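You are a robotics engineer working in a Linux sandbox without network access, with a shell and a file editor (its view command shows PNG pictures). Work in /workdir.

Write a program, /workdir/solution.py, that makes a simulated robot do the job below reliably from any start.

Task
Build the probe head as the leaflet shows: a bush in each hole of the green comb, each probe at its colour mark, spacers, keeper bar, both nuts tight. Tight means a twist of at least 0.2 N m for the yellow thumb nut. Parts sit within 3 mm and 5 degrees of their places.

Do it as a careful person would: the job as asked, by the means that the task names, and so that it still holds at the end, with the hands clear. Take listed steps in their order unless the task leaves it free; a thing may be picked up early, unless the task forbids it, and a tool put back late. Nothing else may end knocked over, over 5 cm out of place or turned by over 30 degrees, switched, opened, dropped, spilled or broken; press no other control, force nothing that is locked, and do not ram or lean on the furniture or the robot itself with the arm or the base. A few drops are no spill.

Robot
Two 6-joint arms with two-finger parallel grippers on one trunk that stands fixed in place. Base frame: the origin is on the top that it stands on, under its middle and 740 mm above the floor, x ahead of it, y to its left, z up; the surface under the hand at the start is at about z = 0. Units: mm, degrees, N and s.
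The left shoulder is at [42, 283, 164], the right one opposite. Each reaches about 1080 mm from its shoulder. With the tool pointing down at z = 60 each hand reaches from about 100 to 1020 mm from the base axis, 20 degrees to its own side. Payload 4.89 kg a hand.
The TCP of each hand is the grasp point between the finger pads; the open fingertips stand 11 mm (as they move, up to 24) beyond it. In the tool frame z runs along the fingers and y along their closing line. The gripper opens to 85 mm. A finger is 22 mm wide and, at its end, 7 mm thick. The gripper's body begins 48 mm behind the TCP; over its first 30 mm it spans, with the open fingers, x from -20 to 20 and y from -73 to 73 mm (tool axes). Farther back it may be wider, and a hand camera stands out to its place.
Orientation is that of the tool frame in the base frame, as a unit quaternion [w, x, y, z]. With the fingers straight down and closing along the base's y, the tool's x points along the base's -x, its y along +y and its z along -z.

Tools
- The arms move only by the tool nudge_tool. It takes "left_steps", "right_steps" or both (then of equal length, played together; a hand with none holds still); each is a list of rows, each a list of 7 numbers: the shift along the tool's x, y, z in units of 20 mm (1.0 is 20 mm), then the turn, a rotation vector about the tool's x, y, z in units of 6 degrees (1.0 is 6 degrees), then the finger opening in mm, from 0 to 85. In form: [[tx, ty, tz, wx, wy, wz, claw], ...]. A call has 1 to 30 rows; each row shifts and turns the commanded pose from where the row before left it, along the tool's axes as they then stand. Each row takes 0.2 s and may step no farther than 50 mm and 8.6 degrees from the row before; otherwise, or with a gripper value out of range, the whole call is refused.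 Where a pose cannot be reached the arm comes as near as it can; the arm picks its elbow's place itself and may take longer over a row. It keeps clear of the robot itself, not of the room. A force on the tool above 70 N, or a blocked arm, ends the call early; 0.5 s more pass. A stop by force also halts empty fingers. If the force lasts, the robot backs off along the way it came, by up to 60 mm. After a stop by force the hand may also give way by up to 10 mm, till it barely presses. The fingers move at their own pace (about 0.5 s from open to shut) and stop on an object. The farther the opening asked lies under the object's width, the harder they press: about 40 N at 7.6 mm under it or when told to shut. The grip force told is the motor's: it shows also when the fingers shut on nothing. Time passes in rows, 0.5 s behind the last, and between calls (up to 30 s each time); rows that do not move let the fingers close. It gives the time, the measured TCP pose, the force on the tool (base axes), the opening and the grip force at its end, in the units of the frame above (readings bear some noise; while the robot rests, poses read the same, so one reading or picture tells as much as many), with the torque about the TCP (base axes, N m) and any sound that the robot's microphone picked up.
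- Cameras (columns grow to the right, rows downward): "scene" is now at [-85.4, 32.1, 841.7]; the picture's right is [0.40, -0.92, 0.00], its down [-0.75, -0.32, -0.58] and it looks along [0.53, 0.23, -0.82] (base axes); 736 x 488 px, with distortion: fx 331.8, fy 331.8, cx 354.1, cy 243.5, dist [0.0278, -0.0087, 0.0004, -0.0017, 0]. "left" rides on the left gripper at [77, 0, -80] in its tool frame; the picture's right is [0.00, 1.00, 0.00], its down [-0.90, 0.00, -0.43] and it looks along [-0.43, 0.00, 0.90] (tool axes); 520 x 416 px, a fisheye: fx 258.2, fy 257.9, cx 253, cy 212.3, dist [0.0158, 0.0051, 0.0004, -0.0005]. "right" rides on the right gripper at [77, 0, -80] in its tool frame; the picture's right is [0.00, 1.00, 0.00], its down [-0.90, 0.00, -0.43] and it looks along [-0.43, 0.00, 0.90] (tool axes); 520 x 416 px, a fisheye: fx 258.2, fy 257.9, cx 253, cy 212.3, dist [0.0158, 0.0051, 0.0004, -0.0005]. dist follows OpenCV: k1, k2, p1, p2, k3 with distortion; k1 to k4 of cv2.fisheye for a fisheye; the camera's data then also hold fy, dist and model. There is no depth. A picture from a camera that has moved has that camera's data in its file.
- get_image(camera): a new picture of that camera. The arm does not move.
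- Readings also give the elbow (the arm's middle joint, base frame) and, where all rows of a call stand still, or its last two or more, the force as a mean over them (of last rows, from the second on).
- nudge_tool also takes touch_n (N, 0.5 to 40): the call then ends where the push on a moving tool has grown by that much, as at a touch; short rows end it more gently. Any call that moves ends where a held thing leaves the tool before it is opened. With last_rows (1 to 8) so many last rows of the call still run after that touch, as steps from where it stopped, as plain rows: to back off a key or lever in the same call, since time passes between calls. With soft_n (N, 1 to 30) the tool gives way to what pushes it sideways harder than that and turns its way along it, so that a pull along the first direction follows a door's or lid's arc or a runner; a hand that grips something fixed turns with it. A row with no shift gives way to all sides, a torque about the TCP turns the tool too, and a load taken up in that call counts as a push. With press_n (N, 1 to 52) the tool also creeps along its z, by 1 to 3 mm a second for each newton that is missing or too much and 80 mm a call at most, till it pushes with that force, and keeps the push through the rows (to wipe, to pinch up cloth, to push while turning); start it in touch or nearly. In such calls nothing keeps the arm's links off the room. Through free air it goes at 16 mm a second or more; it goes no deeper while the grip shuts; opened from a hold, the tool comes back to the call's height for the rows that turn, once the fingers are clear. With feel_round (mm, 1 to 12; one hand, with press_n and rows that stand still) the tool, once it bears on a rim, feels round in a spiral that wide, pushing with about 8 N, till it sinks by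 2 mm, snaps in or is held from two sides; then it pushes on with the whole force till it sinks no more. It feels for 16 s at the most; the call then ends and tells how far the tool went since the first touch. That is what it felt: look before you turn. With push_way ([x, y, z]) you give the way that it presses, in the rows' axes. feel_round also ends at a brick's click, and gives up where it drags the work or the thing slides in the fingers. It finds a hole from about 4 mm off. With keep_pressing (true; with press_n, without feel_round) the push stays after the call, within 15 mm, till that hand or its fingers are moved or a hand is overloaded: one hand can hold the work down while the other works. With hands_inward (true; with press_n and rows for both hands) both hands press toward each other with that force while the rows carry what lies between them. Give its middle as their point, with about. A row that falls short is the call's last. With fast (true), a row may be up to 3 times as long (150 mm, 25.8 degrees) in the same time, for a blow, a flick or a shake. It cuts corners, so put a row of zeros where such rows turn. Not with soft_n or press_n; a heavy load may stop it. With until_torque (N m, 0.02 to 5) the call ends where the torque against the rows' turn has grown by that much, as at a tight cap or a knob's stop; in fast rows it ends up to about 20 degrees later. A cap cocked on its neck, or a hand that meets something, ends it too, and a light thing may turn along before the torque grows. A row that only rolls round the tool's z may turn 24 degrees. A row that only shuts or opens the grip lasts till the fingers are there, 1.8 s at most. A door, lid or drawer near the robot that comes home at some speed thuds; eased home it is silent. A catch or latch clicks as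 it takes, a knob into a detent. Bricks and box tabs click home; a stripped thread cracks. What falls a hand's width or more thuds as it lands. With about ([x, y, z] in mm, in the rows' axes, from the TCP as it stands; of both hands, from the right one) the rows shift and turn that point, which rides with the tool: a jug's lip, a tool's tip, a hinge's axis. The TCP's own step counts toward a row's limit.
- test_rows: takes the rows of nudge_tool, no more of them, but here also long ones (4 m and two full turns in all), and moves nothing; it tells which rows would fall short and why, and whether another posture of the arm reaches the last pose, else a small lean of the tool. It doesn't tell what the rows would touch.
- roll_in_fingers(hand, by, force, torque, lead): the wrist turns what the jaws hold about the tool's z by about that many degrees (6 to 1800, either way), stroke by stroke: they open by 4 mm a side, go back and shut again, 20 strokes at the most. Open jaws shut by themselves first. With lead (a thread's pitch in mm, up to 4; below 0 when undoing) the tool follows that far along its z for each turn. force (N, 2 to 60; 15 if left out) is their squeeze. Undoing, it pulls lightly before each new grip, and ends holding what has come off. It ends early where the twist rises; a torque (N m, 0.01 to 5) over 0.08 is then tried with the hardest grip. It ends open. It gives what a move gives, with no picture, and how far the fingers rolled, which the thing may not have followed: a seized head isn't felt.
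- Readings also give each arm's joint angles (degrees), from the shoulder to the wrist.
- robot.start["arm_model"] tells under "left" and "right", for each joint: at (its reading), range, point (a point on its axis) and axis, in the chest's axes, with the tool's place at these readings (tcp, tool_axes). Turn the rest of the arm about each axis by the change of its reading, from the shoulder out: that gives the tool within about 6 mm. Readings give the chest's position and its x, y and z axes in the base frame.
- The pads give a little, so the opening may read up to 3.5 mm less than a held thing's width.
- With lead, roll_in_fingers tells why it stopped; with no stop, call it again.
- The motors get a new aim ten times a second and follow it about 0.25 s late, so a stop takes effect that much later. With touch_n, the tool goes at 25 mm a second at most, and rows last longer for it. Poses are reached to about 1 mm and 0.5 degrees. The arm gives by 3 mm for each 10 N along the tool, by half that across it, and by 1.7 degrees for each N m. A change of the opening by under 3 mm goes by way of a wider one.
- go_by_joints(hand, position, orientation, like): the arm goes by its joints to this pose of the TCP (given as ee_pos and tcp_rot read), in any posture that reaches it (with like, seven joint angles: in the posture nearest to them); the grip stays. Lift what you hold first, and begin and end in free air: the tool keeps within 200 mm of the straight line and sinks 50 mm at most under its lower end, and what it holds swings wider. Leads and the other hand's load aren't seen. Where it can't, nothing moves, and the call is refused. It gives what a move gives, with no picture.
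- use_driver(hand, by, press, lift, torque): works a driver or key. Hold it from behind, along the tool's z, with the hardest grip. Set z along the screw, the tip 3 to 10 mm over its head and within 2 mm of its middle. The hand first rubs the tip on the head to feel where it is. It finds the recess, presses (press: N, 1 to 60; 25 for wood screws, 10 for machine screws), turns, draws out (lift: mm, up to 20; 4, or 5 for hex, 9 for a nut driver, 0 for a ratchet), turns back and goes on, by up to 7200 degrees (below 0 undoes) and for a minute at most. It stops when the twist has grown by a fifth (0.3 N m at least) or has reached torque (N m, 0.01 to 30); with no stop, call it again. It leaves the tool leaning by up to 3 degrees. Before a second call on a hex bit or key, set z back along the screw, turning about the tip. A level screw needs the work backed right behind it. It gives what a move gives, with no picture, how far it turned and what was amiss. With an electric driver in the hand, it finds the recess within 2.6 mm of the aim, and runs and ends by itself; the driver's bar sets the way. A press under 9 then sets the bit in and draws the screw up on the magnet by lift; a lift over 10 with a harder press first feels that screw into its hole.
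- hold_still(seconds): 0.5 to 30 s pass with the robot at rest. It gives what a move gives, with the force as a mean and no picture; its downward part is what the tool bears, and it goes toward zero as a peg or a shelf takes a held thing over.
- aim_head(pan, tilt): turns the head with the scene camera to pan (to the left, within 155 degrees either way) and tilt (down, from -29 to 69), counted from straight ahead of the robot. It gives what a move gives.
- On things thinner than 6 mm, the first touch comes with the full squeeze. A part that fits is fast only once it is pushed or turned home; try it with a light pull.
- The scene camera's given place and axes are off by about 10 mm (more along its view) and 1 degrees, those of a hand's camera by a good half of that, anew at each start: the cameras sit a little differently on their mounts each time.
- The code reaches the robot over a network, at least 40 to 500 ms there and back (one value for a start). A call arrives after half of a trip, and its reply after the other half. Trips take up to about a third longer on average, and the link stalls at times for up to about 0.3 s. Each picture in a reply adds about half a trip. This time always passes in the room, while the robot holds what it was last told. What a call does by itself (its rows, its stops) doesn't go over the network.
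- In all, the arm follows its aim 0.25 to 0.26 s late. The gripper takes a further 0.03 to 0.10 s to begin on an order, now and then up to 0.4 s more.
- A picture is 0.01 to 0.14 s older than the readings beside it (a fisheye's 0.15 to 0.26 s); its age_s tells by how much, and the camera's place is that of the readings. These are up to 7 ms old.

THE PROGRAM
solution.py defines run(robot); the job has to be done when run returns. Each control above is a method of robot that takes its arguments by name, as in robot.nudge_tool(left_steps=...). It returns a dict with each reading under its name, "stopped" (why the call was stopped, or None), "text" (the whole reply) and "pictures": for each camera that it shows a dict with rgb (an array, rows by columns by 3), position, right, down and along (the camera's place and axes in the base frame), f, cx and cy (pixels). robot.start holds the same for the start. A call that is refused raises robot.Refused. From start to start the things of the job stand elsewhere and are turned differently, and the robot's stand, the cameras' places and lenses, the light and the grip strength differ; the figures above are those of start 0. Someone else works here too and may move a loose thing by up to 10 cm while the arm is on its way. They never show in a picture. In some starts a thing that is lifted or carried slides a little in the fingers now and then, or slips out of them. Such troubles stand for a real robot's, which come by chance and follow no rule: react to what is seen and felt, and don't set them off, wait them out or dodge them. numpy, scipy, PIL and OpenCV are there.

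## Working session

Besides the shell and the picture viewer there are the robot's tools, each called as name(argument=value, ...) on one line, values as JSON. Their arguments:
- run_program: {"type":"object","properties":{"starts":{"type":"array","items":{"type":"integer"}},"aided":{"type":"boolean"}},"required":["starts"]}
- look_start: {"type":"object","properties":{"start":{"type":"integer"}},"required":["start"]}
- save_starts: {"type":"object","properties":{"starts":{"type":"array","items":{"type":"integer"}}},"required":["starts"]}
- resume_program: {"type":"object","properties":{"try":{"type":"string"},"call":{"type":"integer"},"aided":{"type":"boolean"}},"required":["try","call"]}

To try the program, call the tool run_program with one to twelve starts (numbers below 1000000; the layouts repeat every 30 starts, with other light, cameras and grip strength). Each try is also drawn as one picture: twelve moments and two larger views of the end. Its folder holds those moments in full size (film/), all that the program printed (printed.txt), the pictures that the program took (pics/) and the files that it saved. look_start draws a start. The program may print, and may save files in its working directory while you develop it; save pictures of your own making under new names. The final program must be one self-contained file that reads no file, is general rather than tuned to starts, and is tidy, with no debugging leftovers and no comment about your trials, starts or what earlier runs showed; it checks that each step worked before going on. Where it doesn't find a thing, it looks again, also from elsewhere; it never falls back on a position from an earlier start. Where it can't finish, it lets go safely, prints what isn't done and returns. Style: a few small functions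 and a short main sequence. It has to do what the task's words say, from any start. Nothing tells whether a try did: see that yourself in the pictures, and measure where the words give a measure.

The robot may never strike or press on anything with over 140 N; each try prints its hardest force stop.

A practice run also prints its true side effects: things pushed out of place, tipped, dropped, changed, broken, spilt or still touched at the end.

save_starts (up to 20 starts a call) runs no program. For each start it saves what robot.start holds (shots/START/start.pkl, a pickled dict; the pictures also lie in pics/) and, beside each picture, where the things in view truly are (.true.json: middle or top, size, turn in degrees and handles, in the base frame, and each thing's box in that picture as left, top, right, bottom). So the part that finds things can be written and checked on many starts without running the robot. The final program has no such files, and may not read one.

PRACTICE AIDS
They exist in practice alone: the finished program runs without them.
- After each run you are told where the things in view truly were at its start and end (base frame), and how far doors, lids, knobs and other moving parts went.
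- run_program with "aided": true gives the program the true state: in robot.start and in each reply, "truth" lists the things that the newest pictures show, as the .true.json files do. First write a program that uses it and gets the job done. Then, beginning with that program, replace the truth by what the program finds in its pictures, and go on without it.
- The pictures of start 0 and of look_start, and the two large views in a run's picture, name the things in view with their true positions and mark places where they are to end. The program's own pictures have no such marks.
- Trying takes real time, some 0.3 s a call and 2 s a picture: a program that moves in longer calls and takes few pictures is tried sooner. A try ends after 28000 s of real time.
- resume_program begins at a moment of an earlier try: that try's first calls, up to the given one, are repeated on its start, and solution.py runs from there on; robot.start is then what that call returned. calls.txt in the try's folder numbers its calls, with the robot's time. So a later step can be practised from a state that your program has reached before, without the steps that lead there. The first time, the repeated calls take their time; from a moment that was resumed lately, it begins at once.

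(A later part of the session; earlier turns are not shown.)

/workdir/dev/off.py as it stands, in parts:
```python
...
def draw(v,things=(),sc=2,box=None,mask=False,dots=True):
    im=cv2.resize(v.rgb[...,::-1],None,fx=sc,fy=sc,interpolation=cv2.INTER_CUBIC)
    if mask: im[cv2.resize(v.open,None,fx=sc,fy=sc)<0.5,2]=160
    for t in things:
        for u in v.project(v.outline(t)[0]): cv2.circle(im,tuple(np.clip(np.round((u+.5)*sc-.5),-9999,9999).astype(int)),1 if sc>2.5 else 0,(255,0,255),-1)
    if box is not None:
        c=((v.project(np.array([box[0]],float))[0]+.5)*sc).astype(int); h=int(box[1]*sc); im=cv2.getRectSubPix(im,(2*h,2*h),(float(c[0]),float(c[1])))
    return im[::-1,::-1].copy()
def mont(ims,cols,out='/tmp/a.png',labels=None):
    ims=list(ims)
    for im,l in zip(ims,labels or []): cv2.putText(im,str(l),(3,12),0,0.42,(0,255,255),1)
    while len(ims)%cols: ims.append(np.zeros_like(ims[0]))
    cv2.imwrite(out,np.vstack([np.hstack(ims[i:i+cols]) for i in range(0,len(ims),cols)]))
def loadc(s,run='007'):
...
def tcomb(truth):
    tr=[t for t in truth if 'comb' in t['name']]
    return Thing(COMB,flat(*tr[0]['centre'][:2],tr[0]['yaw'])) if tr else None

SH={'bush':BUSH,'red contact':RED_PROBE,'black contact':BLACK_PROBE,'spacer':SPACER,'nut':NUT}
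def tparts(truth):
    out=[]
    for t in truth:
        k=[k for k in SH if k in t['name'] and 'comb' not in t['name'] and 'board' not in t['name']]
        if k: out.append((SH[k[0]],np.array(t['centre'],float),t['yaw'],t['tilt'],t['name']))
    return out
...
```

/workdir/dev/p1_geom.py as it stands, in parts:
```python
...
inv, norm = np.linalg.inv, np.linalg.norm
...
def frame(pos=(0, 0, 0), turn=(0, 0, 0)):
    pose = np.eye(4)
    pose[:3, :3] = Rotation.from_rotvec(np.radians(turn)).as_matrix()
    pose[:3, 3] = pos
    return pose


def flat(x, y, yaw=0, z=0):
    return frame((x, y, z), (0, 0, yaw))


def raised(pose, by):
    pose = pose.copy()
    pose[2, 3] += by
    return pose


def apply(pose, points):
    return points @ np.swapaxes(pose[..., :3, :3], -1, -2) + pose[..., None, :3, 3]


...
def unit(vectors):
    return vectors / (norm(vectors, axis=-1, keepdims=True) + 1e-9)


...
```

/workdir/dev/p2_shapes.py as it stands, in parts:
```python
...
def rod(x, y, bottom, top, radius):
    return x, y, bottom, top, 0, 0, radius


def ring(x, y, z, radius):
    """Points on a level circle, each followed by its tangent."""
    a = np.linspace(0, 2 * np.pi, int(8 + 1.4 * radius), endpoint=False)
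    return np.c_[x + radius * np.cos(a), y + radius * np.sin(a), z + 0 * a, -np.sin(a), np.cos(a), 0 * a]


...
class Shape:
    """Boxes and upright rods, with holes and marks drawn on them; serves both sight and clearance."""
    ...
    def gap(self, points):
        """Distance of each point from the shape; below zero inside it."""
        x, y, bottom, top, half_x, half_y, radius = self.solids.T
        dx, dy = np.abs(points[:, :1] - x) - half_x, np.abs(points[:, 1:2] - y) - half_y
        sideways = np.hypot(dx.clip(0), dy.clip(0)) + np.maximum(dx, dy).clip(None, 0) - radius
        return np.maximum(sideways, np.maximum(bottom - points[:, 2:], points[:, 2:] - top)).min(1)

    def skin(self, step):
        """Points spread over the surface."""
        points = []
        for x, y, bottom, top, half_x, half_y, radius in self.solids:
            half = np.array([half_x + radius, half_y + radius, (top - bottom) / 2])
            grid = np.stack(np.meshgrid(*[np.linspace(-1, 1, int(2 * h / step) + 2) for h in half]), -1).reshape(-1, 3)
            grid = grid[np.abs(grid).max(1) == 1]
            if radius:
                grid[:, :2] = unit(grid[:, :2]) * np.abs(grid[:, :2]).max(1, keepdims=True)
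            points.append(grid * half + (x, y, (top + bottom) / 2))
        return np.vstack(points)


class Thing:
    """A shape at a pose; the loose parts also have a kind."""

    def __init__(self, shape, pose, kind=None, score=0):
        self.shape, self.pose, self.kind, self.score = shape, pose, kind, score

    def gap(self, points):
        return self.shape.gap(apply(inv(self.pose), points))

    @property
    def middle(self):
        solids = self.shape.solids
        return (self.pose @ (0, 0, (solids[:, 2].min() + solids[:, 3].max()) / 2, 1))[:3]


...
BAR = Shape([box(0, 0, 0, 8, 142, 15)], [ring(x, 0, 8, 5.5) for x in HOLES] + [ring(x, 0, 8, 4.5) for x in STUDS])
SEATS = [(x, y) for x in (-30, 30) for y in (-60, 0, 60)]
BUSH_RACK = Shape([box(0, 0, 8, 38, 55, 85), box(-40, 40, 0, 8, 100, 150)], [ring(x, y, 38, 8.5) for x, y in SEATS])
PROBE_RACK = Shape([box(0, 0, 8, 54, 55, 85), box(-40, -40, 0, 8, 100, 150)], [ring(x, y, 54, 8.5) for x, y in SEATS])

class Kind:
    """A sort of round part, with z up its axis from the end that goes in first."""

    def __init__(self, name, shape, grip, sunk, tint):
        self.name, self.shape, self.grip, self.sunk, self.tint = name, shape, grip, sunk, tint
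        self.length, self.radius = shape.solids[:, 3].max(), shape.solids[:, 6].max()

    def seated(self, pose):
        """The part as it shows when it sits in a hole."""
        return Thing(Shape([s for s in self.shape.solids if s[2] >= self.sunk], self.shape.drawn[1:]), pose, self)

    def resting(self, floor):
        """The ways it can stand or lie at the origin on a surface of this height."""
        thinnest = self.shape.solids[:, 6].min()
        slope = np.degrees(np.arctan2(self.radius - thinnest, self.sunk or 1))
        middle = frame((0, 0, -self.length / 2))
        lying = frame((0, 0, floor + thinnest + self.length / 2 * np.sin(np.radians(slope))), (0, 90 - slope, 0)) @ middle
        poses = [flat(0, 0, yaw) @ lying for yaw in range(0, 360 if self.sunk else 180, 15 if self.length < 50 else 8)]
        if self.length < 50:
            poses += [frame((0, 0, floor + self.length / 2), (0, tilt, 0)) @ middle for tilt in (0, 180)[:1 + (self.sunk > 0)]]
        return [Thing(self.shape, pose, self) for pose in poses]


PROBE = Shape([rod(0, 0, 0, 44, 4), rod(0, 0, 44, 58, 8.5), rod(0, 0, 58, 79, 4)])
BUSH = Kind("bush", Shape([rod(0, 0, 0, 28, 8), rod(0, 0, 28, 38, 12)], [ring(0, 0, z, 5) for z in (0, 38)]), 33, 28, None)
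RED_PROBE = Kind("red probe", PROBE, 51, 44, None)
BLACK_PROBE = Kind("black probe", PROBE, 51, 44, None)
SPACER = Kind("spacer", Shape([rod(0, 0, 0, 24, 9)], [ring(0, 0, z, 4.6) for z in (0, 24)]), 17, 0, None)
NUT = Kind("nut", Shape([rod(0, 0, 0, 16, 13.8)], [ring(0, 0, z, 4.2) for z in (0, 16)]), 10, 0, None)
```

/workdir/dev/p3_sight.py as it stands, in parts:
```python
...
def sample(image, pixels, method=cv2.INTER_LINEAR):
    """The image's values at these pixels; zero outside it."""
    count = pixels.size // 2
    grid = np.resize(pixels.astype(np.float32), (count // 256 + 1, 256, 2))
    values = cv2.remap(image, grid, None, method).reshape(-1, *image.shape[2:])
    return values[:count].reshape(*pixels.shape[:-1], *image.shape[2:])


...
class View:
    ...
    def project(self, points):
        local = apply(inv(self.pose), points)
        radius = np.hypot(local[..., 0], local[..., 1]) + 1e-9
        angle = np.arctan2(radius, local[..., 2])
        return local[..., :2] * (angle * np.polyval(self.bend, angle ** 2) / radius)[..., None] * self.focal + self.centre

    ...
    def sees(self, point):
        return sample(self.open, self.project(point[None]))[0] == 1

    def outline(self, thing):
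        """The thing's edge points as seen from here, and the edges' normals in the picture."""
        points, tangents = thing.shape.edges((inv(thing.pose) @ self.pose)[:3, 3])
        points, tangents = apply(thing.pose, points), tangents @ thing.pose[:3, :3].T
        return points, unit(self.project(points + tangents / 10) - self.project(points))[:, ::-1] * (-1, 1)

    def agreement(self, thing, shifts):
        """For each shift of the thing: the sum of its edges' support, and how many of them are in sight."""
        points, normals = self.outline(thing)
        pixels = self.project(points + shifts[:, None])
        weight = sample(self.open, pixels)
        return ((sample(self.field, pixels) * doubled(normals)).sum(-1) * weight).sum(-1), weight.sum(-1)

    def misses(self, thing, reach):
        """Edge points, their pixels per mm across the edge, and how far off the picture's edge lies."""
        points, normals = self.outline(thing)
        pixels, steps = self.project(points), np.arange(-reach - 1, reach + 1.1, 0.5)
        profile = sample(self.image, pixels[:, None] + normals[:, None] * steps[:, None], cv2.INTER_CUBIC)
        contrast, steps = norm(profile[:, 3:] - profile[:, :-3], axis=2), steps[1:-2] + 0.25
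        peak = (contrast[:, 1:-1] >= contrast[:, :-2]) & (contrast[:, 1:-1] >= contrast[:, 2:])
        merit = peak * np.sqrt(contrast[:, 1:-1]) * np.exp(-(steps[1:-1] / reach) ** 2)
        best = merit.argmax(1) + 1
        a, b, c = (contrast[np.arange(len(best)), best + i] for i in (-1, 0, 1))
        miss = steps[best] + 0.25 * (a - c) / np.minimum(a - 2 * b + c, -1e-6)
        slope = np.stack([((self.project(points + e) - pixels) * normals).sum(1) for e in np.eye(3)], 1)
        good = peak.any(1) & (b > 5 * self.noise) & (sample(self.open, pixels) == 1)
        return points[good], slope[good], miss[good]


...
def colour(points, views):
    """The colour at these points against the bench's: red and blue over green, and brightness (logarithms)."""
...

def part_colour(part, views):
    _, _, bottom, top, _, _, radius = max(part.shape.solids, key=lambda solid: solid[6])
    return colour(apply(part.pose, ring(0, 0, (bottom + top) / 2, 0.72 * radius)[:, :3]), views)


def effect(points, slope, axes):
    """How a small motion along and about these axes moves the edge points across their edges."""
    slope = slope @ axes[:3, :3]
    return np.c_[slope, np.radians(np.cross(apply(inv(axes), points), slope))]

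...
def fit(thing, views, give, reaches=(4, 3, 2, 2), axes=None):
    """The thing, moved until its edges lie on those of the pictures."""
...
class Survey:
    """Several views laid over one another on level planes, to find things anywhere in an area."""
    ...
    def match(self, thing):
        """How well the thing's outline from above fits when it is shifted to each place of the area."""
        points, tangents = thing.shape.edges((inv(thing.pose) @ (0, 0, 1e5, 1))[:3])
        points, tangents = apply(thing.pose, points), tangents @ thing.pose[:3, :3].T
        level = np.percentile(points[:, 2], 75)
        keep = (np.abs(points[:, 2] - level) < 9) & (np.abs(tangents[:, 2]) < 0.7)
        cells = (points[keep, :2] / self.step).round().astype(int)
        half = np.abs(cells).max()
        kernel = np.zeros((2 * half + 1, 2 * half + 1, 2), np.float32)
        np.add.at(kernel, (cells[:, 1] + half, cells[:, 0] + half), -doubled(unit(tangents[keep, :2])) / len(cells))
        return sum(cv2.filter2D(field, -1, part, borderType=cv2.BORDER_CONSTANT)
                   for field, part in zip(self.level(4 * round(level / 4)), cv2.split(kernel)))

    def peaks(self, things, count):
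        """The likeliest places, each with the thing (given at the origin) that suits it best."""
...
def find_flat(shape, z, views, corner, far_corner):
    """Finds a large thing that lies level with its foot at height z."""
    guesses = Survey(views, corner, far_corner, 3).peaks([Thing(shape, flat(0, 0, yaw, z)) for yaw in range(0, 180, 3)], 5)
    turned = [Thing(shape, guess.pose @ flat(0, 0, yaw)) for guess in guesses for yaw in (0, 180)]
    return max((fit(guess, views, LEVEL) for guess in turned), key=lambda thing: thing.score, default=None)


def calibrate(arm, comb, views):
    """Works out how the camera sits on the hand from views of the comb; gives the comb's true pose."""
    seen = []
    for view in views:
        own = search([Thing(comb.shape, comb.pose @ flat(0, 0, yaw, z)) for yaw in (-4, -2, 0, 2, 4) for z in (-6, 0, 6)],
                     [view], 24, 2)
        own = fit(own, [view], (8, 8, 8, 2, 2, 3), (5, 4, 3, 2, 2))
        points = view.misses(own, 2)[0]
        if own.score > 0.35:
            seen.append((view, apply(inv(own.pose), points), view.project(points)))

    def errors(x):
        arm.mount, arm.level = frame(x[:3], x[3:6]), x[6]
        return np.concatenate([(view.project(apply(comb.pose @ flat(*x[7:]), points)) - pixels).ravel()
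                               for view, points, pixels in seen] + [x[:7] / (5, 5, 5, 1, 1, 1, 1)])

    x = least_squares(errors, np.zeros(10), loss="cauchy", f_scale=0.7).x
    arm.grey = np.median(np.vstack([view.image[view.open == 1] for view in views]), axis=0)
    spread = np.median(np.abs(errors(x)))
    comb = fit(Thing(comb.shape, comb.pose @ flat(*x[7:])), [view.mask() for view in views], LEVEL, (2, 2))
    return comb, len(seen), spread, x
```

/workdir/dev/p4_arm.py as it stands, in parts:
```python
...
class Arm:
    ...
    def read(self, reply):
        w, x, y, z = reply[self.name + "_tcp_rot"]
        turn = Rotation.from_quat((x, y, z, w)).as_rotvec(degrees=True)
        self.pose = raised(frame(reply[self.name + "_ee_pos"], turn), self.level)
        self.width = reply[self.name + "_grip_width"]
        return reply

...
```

```bash
cd /workdir; python3 - <<'E'
s=open('dev/p2_shapes.py').read()
s=s[:s.index('class Kind')]+'''class Kind:
    """A sort of round part, with z up its axis from the end that goes in first.

    It is gripped at the height grip, sinks into its hole by sunk, and its colour lies between the two tints."""

    def __init__(self, name, solids, bore, grip, sunk, tints):
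        self.name, self.grip, self.sunk, self.tints = name, grip, sunk, tints
        self.length, self.radii = solids[-1][3], [solid[6] for solid in solids]
        ends = [ring(0, 0, z, bore) for z in (0, self.length) if bore]
        self.shape, self.head = Shape(solids, ends), Shape([s for s in solids if s[2] >= sunk], ends[1:])

    def seated(self, pose):
        """The part as it shows when it sits in a hole whose mouth is at the pose."""
        return Thing(self.head, raised(pose, -self.sunk), self)

    def standing(self, floor):
        ways = [frame((0, 0, floor)), frame((0, 0, floor + self.length), (0, 180, 0))]
        return [Thing(self.shape, pose, self) for pose in ways[:2 if self.sunk else 1] if self.length < 50]

    def lying(self, floor):
        slope = np.degrees(np.arctan2(max(self.radii) - min(self.radii), self.sunk or 1))
        pose = frame((-self.length / 2, 0, floor + min(self.radii)), (0, 90 - slope, 0))
        return [Thing(self.shape, flat(0, 0, yaw) @ pose, self)
                for yaw in range(0, 360 if self.sunk else 180, 12 if self.length < 50 else 6)]


BUSH = Kind("bush", [rod(0, 0, 0, 28, 8), rod(0, 0, 28, 38, 12)], 5, 33, 28, ((-0.03, -0.4, -0.9), (0.35, 0.06, 2)))
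PROBE = Kind("probe", [rod(0, 0, 0, 44, 4), rod(0, 0, 44, 58, 8.5), rod(0, 0, 58, 79, 4)], 0, 51, 44,
             ((-0.2, -0.4, -3), (2, 0.4, 0)))
SPACER = Kind("spacer", [rod(0, 0, 0, 24, 9)], 4.6, 17, 0, ((-0.1, -0.13, -1.1), (0.2, 0.2, 1)))
NUT = Kind("nut", [rod(0, 0, 0, 16, 13.8)], 4.2, 10, 0, ((0, -2.5, -1), (0.6, -0.4, 2)))

'''
open('dev/p2_shapes.py','w').write(s)
s=open('dev/off.py').read()
s=s.replace("'red contact':RED_PROBE,'black contact':BLACK_PROBE","'probe':PROBE")
open('dev/off.py','w').write(s)
s=open('dev/p3_sight.py').read()
s=s.replace('''def part_colour(part, views):
    _, _, bottom, top, _, _, radius = max(part.shape.solids, key=lambda solid: solid[6])
    return colour(apply(part.pose, ring(0, 0, (bottom + top) / 2, 0.72 * radius)[:, :3]), views)
''','''def part_colour(part, views):
    _, _, bottom, top, _, _, radius = max(part.shape.solids, key=lambda solid: solid[6])
    return colour(apply(part.pose, ring(0, 0, (bottom + top) / 2, 0.72 * radius)[:, :3]), views)


def has_its_colour(part, views):
    tint = part_colour(part, views)
    return (tint > part.kind.tints[0]).all() and (tint < part.kind.tints[1]).all()
''')
s=s.replace('''def calibrate(''','''def find_parts(survey, seated, fixtures, floors):
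    """The round parts in the survey's area: those of the seated ones that are there, and all loose ones."""
    guesses = [guess for kind in (BUSH, PROBE, SPACER, NUT) for ways in (kind.standing, kind.lying) for floor in floors
               for guess in survey.peaks(ways(floor), 25)
               if all(fixture.gap(guess.middle[None])[0] > 1 for fixture in fixtures)]
    found = []
    for guess in seated + guesses:
        views = [view for view in survey.views if view.sees(guess.middle)]
        if len(views) > 1 and has_its_colour(guess, views):
            part = fit(guess, views, (1, 1, 1, 1, 1, 0) if guess in seated else (3, 3, 2, 5, 5, 10), (3, 3, 2, 2))
            part.tint = part_colour(part, views)
            found.append(part)
    parts = []
    for part in sorted(found, key=lambda part: -part.score):
        if part.score > 0.4 and all(other.gap(part.middle[None])[0] > 6 for other in parts):
            parts.append(part)
    return parts


def calibrate(''')
open('dev/p3_sight.py','w').write(s)
E
cat > /tmp/t.py <<'E'
exec(open('/workdir/dev/off.py').read())
rows=[];ims=[];lab=[]
for s in (0,1,5,6,10,12,16,3):
    arms,views,log=loadc(s); truth={}
    for r in log:
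        for p in tparts(r[2].get('truth') or []): truth[p[0].name,tuple(p[1])]=p
    truth=list(truth.values())
    for n,rack,kind,area in (('right',PROBE_RACK,PROBE,((60,-470),(480,150))),('left',BUSH_RACK,BUSH,((150,150),(560,730)))):
        vs=[v for v in views if v.tag=='survey' and v.arm.name==n]
        vs=[v for i,v in enumerate(vs) if all(norm(v.pose[:3,3]-w.pose[:3,3])>20 for w in vs[:i])]
        if n=='right' and len(vs)<4: vs+=views[:1]
        r=find_flat(rack,0,vs,*area); fx=[r,tcomb([v for v in views if v.tag=='calib' and v.arm.name==n][0].truth)]
        if n=='left': fx.append(find_flat(BAR,18,vs,*area))
        t=time.time(); ps=find_parts(Survey(vs,*area),[kind.seated(r.pose@flat(x,y,0,rack.solids[0,3])) for x,y in SEATS],fx,(0,8)); out=[]
        for f in ps:
            d=min([(norm((f.pose@(0,0,f.kind.length/2,1))[:3]-p[1])) for p in truth if p[0] is f.kind]+[99])
            tag='' if d<5 or (f.kind is NUT and f.score>.7) else '!'; tilt=np.degrees(np.arccos(f.pose[2,2]))
            out.append('%s%s%s%.2f'%(tag,f.kind.name[0],'L' if tilt>45 else '',f.score)); rows.append((f.kind.name,tag,*f.tint))
            if (tag and f.score>.48) or (not tag and f.score<.6):
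                v=max(vs,key=lambda v:v.sees(f.middle)*unit(v.pose[:3,3]-f.middle)[2]); ims.append(draw(v,[f],3,(f.middle,25))); lab.append(f'{s} '+out[-1])
        miss=[(p[0].name,p[1],p[3]) for p in truth if (p[1][1]<150)==(n=='right') and not any(f.kind is p[0] and norm((f.pose@(0,0,f.kind.length/2,1))[:3]-p[1])<5 for f in ps)]
        print(s,n[0],'%.0fs'%(time.time()-t),' '.join(out),'MISS',miss)
mont(ims[:50],10,labels=lab)
for k in ('bush','probe','spacer','nut'):
    a=np.array([r[2:] for r in rows if r[0]==k and r[1]=='']); print(k,len(a),a.min(0),np.median(a,0),a.max(0))
print(np.sort([r[2] for r in rows if r[0]=='probe' and r[1]=='']))
E
python3 /tmp/t.py
```

```text
0 r 11s n0.84 n0.81 s0.74 s0.74 p0.64 p0.64 p0.63 p0.62 p0.61 p0.61 !sL0.44 !sL0.40 MISS []
0 l 9s b0.87 b0.87 b0.86 b0.77 b0.71 b0.69 !s0.59 !s0.59 !s0.56 !s0.56 !sL0.55 !s0.54 !sL0.52 !sL0.52 !s0.49 !sL0.45 !sL0.45 !sL0.44 !sL0.43 !sL0.42 !sL0.41 !sL0.41 !sL0.41 MISS []
1 r 9s n0.85 n0.80 s0.77 s0.72 p0.69 p0.64 p0.62 p0.61 p0.58 !sL0.48 !sL0.45 MISS [('probe', array([ 318., -105.,   50.]), 0)]
1 l 9s b0.87 b0.76 b0.73 b0.67 !sL0.53 !sL0.53 !nL0.52 !s0.51 !s0.51 !s0.50 bL0.49 !s0.48 !s0.47 !s0.47 !sL0.46 bL0.45 !sL0.45 !sL0.45 !sL0.45 !bL0.44 !sL0.44 !sL0.44 !sL0.44 !sL0.44 !sL0.43 !sL0.43 !sL0.42 !sL0.41 !sL0.40 MISS []
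5 r 12s n0.84 n0.82 s0.70 p0.64 p0.60 p0.58 p0.56 p0.56 p0.53 !bL0.50 !sL0.49 !sL0.49 !nL0.44 !sL0.44 !sL0.42 !sL0.40 MISS [('spacer', array([241., -71.,   8.]), 90)]
5 l 9s b0.88 b0.88 b0.87 b0.86 b0.74 !s0.65 !s0.62 b0.61 !s0.58 !s0.57 !s0.55 !sL0.52 !sL0.51 !sL0.50 !sL0.49 !sL0.49 !sL0.46 !s0.45 !sL0.43 !sL0.43 !sL0.41 !bL0.41 !bL0.40 !sL0.40 MISS []
6 r 11s n0.81 n0.80 s0.72 s0.72 p0.69 p0.64 p0.64 p0.62 p0.59 p0.58 !sL0.55 !sL0.42 MISS []
6 l 12s b0.85 b0.84 b0.83 b0.79 b0.77 b0.72 !sL0.60 !nL0.59 !sL0.56 !sL0.55 !s0.54 !sL0.54 !sL0.54 !sL0.54 !sL0.54 !sL0.53 !sL0.52 !sL0.50 !sL0.50 !sL0.49 !sL0.48 !nL0.48 !sL0.47 !sL0.47 !s0.45 !sL0.44 !sL0.44 !bL0.44 !bL0.43 !bL0.43 !sL0.41 !sL0.41 !sL0.41 !sL0.40 !sL0.40 MISS []
10 r 9s s0.72 s0.69 !sL0.42 !sL0.42 !sL0.42 MISS [('probe', array([ 368., -105.,   50.]), 0), ('probe', array([ 428., -105.,   50.]), 0), ('probe', array([ 368., -165.,   50.]), 0), ('probe', array([ 428., -165.,   50.]), 0), ('probe', array([ 368., -225.,   50.]), 0), ('probe', array([ 428., -225.,   50.]), 0)]
10 l 10s b0.88 b0.87 b0.75 b0.75 !s0.65 !s0.62 !s0.58 !s0.58 !s0.58 !s0.57 !s0.57 !sL0.56 !sL0.51 !s0.50 !bL0.48 !sL0.48 !sL0.47 !sL0.45 !nL0.44 !s0.44 !sL0.43 !sL0.42 !sL0.42 !sL0.41 MISS [('bush', array([487., 414.,  19.]), 0), ('bush', array([431., 243.,  19.]), 180)]
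12 r 9s n0.79 s0.70 p0.55 !s0.47 !sL0.41 !sL0.40 MISS [('probe', array([ 368., -105.,   50.]), 0), ('probe', array([ 428., -105.,   50.]), 0), ('probe', array([ 428., -165.,   50.]), 0), ('probe', array([ 368., -225.,   50.]), 0), ('probe', array([ 428., -225.,   50.]), 0), ('spacer', array([294., -42.,   8.]), 90)]
12 l 10s b0.88 b0.83 b0.74 b0.69 b0.66 !s0.66 !s0.62 !s0.62 b0.62 !s0.61 !sL0.58 !s0.58 !s0.52 !sL0.51 !sL0.49 !s0.47 !sL0.47 !sL0.46 !sL0.43 !sL0.43 !sL0.43 !sL0.42 !sL0.42 !sL0.41 MISS []
16 r 11s n0.84 n0.80 s0.72 p0.65 s0.65 p0.63 p0.62 p0.61 p0.60 p0.58 !sL0.46 !sL0.44 !sL0.41 MISS []
16 l 9s b0.86 b0.84 !s0.58 b0.58 bL0.57 !s0.55 !s0.54 !s0.54 !sL0.53 !s0.51 !sL0.49 !sL0.49 !sL0.49 !sL0.49 b0.47 !sL0.46 !sL0.46 !s0.45 MISS [('bush', array([493., 480.,  19.]), 0)]
3 r 9s n0.85 s0.69 p0.67 s0.63 MISS [('probe', array([428., -55.,  50.]), 0), ('probe', array([ 368., -115.,   50.]), 0), ('probe', array([ 428., -115.,   50.]), 0), ('probe', array([ 368., -175.,   50.]), 0), ('probe', array([ 428., -175.,   50.]), 0)]
3 l 9s b0.87 b0.87 b0.87 b0.68 b0.67 !s0.56 !s0.56 !s0.55 !s0.55 !sL0.54 !s0.52 !s0.49 !sL0.48 !sL0.47 !bL0.46 !bL0.45 !sL0.45 !s0.45 !sL0.44 !sL0.41 MISS [('bush', array([491., 406.,  19.]), 0)]
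bush 44 [ 0.06 -0.13 -0.  ] [ 0.1  -0.09  0.35] [ 0.17 -0.02  0.42]
probe 31 [ 0.07 -0.03 -1.08] [ 0.62  0.02 -0.88] [ 0.98  0.06 -0.41]
spacer 14 [ 0.02 -0.   -0.46] [ 0.04  0.03 -0.22] [0.08 0.06 0.  ]
nut 12 [ 0.15 -1.19  0.02] [ 0.22 -1.01  0.25] [ 0.26 -0.72  0.41]
[0.07 0.07 0.07 0.08 0.09 0.09 0.09 0.09 0.1  0.1  0.11 0.11 0.13 0.14 0.14 0.62 0.65 0.78 0.8  0.82 0.83 0.83 0.85 0.86 0.86 0.91 0.93 0.93 0.94 0.97 0.98]
```

View /tmp/a.png

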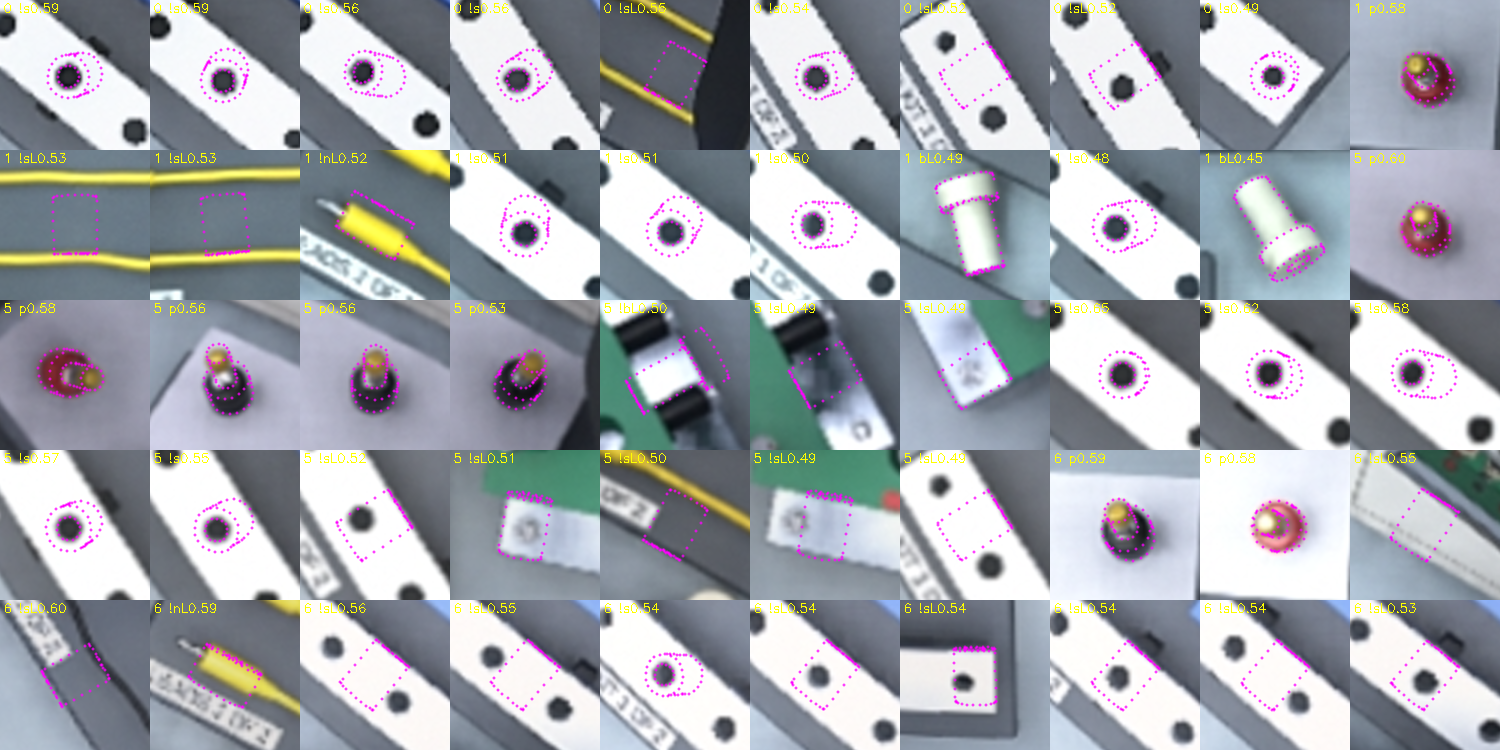

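```bash
cd /workdir; python3 - <<'E'
s=open('dev/p3_sight.py').read()
s=s.replace('''        """The thing's edge points as seen from here, and the edges' normals in the picture."""
        points, tangents = thing.shape.edges((inv(thing.pose) @ self.pose)[:3, 3])
        points, tangents = apply(thing.pose, points), tangents @ thing.pose[:3, :3].T
        return points, unit(self.project(points + tangents / 10) - self.project(points))[:, ::-1] * (-1, 1)
''','''        """The thing's edge points as seen from here, their normals in the picture, and how broadside they show."""
        eye = self.pose[:3, 3]
        points, tangents = thing.edges(eye)
        broadside = norm(np.cross(tangents, unit(points - eye)), axis=1)
        return points, unit(self.project(points + tangents / 10) - self.project(points))[:, ::-1] * (-1, 1), broadside
''')
s=s.replace('''        points, normals = self.outline(thing)
        pixels = self.project(points + shifts[:, None])
        weight = sample(self.open, pixels)
''','''        points, normals, broadside = self.outline(thing)
        pixels = self.project(points + shifts[:, None])
        weight = sample(self.open, pixels) * broadside ** 2
''')
s=s.replace("        points, normals = self.outline(thing)\n","        points, normals, broadside = self.outline(thing)\n")
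s=s.replace("good = peak.any(1) & (b > 5 * self.noise) &","good = peak.any(1) & (b > 5 * self.noise) & (broadside > 0.5) &")
s=s.replace('''        points, tangents = thing.shape.edges((inv(thing.pose) @ (0, 0, 1e5, 1))[:3])
        points, tangents = apply(thing.pose, points), tangents @ thing.pose[:3, :3].T
        level = np.percentile(points[:, 2], 75)
        keep = (np.abs(points[:, 2] - level) < 9) & (np.abs(tangents[:, 2]) < 0.7)
''','''        points, tangents = thing.edges(np.array([0, 0, 1e5]))
        level = np.percentile(points[np.abs(tangents[:, 2]) < 0.1, 2], 65)
        keep = (np.abs(points[:, 2] - level) < 12) & (np.abs(tangents[:, 2]) < 0.7)
''')
s=s.replace("if all(fixture.gap(guess.middle[None])[0] > 1 for fixture in fixtures)]","if all(fixture.gap(guess.skin(8)).min() > -4 for fixture in fixtures)]")
s=s.replace("if len(views) > 1 and has_its_colour(guess, views):","if views and has_its_colour(guess, views):")
open('dev/p3_sight.py','w').write(s)
s=open('dev/p2_shapes.py').read()
s=s.replace('''    @property
    def middle''','''    def skin(self, step):
        return apply(self.pose, self.shape.skin(step))

    def edges(self, eye):
        points, tangents = self.shape.edges((inv(self.pose) @ (*eye, 1))[:3])
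        return apply(self.pose, points), tangents @ self.pose[:3, :3].T

    @property
    def middle''')
open('dev/p2_shapes.py','w').write(s)
E
sed -i 's/if (tag and f.score>.48) or (not tag and f.score<.6)/if (tag and f.score>.5) or (not tag and f.score<.62 and f.kind is not PROBE)/; s/MISS.,miss/MISS'"'"',[m for m in miss if m[0]!="probe"],sum(m[0]=="probe" for m in miss)/; s/^print(np.sort.*//; s/mont(ims\[:50\]/mont(ims[:30]/' /tmp/t.py; cp /tmp/t.py dev/t_survey.py; python3 /tmp/t.py | cut -c1-230
```

```text
0 r 13s n0.84 n0.82 s0.79 s0.78 p0.64 p0.64 p0.63 p0.62 p0.62 p0.60 MISS [] 0
0 l 12s b0.88 b0.87 b0.86 b0.78 b0.71 b0.71 !s0.64 !s0.64 !s0.63 !s0.61 !s0.58 !s0.55 !s0.53 !sL0.51 !sL0.45 !nL0.43 !sL0.43 !sL0.42 !sL0.40 MISS [] 0
1 r 9s n0.84 s0.80 n0.79 s0.76 p0.66 p0.64 p0.62 p0.61 p0.60 p0.59 !sL0.49 !sL0.43 !sL0.42 !sL0.42 MISS [] 0
1 l 13s b0.88 b0.79 b0.77 b0.69 bL0.62 bL0.58 !s0.58 !s0.57 !s0.57 !s0.55 !s0.55 !s0.54 !nL0.52 !sL0.48 !sL0.48 !sL0.47 !sL0.43 !sL0.43 !sL0.43 !sL0.42 !sL0.42 !sL0.41 !bL0.41 !nL0.41 !sL0.40 !sL0.40 MISS [] 0
5 r 11s n0.85 n0.83 s0.74 p0.61 p0.61 p0.57 p0.55 p0.53 p0.52 MISS [('spacer', array([241., -71.,   8.]), 90)] 0
5 l 9s b0.89 b0.88 b0.88 b0.87 b0.75 !s0.68 !s0.66 !s0.63 b0.62 !s0.61 !s0.60 !s0.52 !s0.49 !sL0.46 !nL0.44 !sL0.44 !bL0.43 !bL0.43 !sL0.41 !bL0.41 !sL0.40 MISS [] 0
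6 r 10s n0.82 n0.80 s0.78 s0.75 p0.66 p0.64 p0.62 p0.62 p0.59 p0.58 !bL0.41 !sL0.40 MISS [] 0
6 l 10s b0.85 b0.85 b0.84 b0.80 b0.78 b0.74 !s0.60 !s0.59 !s0.57 !s0.57 !s0.56 !s0.54 !nL0.51 !nL0.49 !s0.48 !sL0.46 !sL0.46 !sL0.45 !sL0.45 !sL0.44 !s0.43 !sL0.43 !sL0.43 !sL0.43 !sL0.43 !sL0.42 !sL0.42 !sL0.42 !nL0.42 !sL0.41 !s
10 r 7s n0.76 s0.73 s0.72 !n0.69 p0.64 p0.62 p0.52 !sL0.47 !bL0.44 p0.44 p0.43 !bL0.42 MISS [] 1
10 l 11s b0.88 b0.88 b0.79 b0.76 !s0.68 b0.68 !s0.67 !s0.63 !s0.63 !s0.63 !s0.61 !s0.61 !s0.49 !sL0.48 !sL0.47 !sL0.47 !sL0.45 !sL0.43 !sL0.43 !sL0.42 !sL0.42 !bL0.41 !sL0.41 !sL0.40 MISS [('bush', array([431., 243.,  19.]), 180)]
12 r 8s n0.79 s0.76 n0.74 p0.63 p0.61 p0.57 !s0.45 p0.45 p0.43 p0.43 !bL0.42 !nL0.41 !sL0.40 !bL0.40 MISS [('spacer', array([294., -42.,   8.]), 90)] 0
12 l 11s b0.88 b0.84 b0.78 b0.72 !s0.69 b0.66 !s0.66 !s0.66 b0.66 !s0.65 !s0.64 !s0.63 !sL0.53 !sL0.49 !sL0.45 !bL0.44 !sL0.42 !sL0.42 !sL0.41 MISS [] 0
16 r 12s n0.84 n0.81 s0.77 s0.76 p0.63 p0.63 p0.63 p0.60 p0.59 p0.57 !sL0.40 MISS [] 0
16 l 13s b0.87 b0.85 b0.77 bL0.64 !s0.63 b0.61 !s0.58 !s0.55 !s0.54 !s0.52 b0.50 !sL0.50 !s0.49 !sL0.45 !s0.44 !nL0.44 !sL0.43 !sL0.41 MISS [] 0
3 r 11s n0.84 n0.76 s0.74 s0.71 p0.66 p0.64 p0.64 p0.62 p0.52 !sL0.46 !bL0.45 p0.44 !sL0.43 !nL0.42 MISS [] 0
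3 l 11s b0.88 b0.88 b0.87 b0.71 b0.70 b0.68 !s0.62 !s0.61 !s0.61 !s0.61 !s0.57 !s0.55 !s0.51 !nL0.43 !s0.42 !sL0.41 !sL0.40 MISS [] 0
bush 47 [ 0.06 -0.13 -0.01] [ 0.1  -0.09  0.34] [ 0.17 -0.02  0.42]
probe 47 [ 0.07 -0.04 -1.08] [ 0.58  0.01 -0.84] [ 0.98  0.06 -0.32]
spacer 14 [ 0.02 -0.   -0.46] [ 0.04  0.03 -0.22] [0.07 0.06 0.  ]
nut 15 [ 0.15 -1.3   0.02] [ 0.22 -1.06  0.21] [ 0.26 -0.72  0.41]
```

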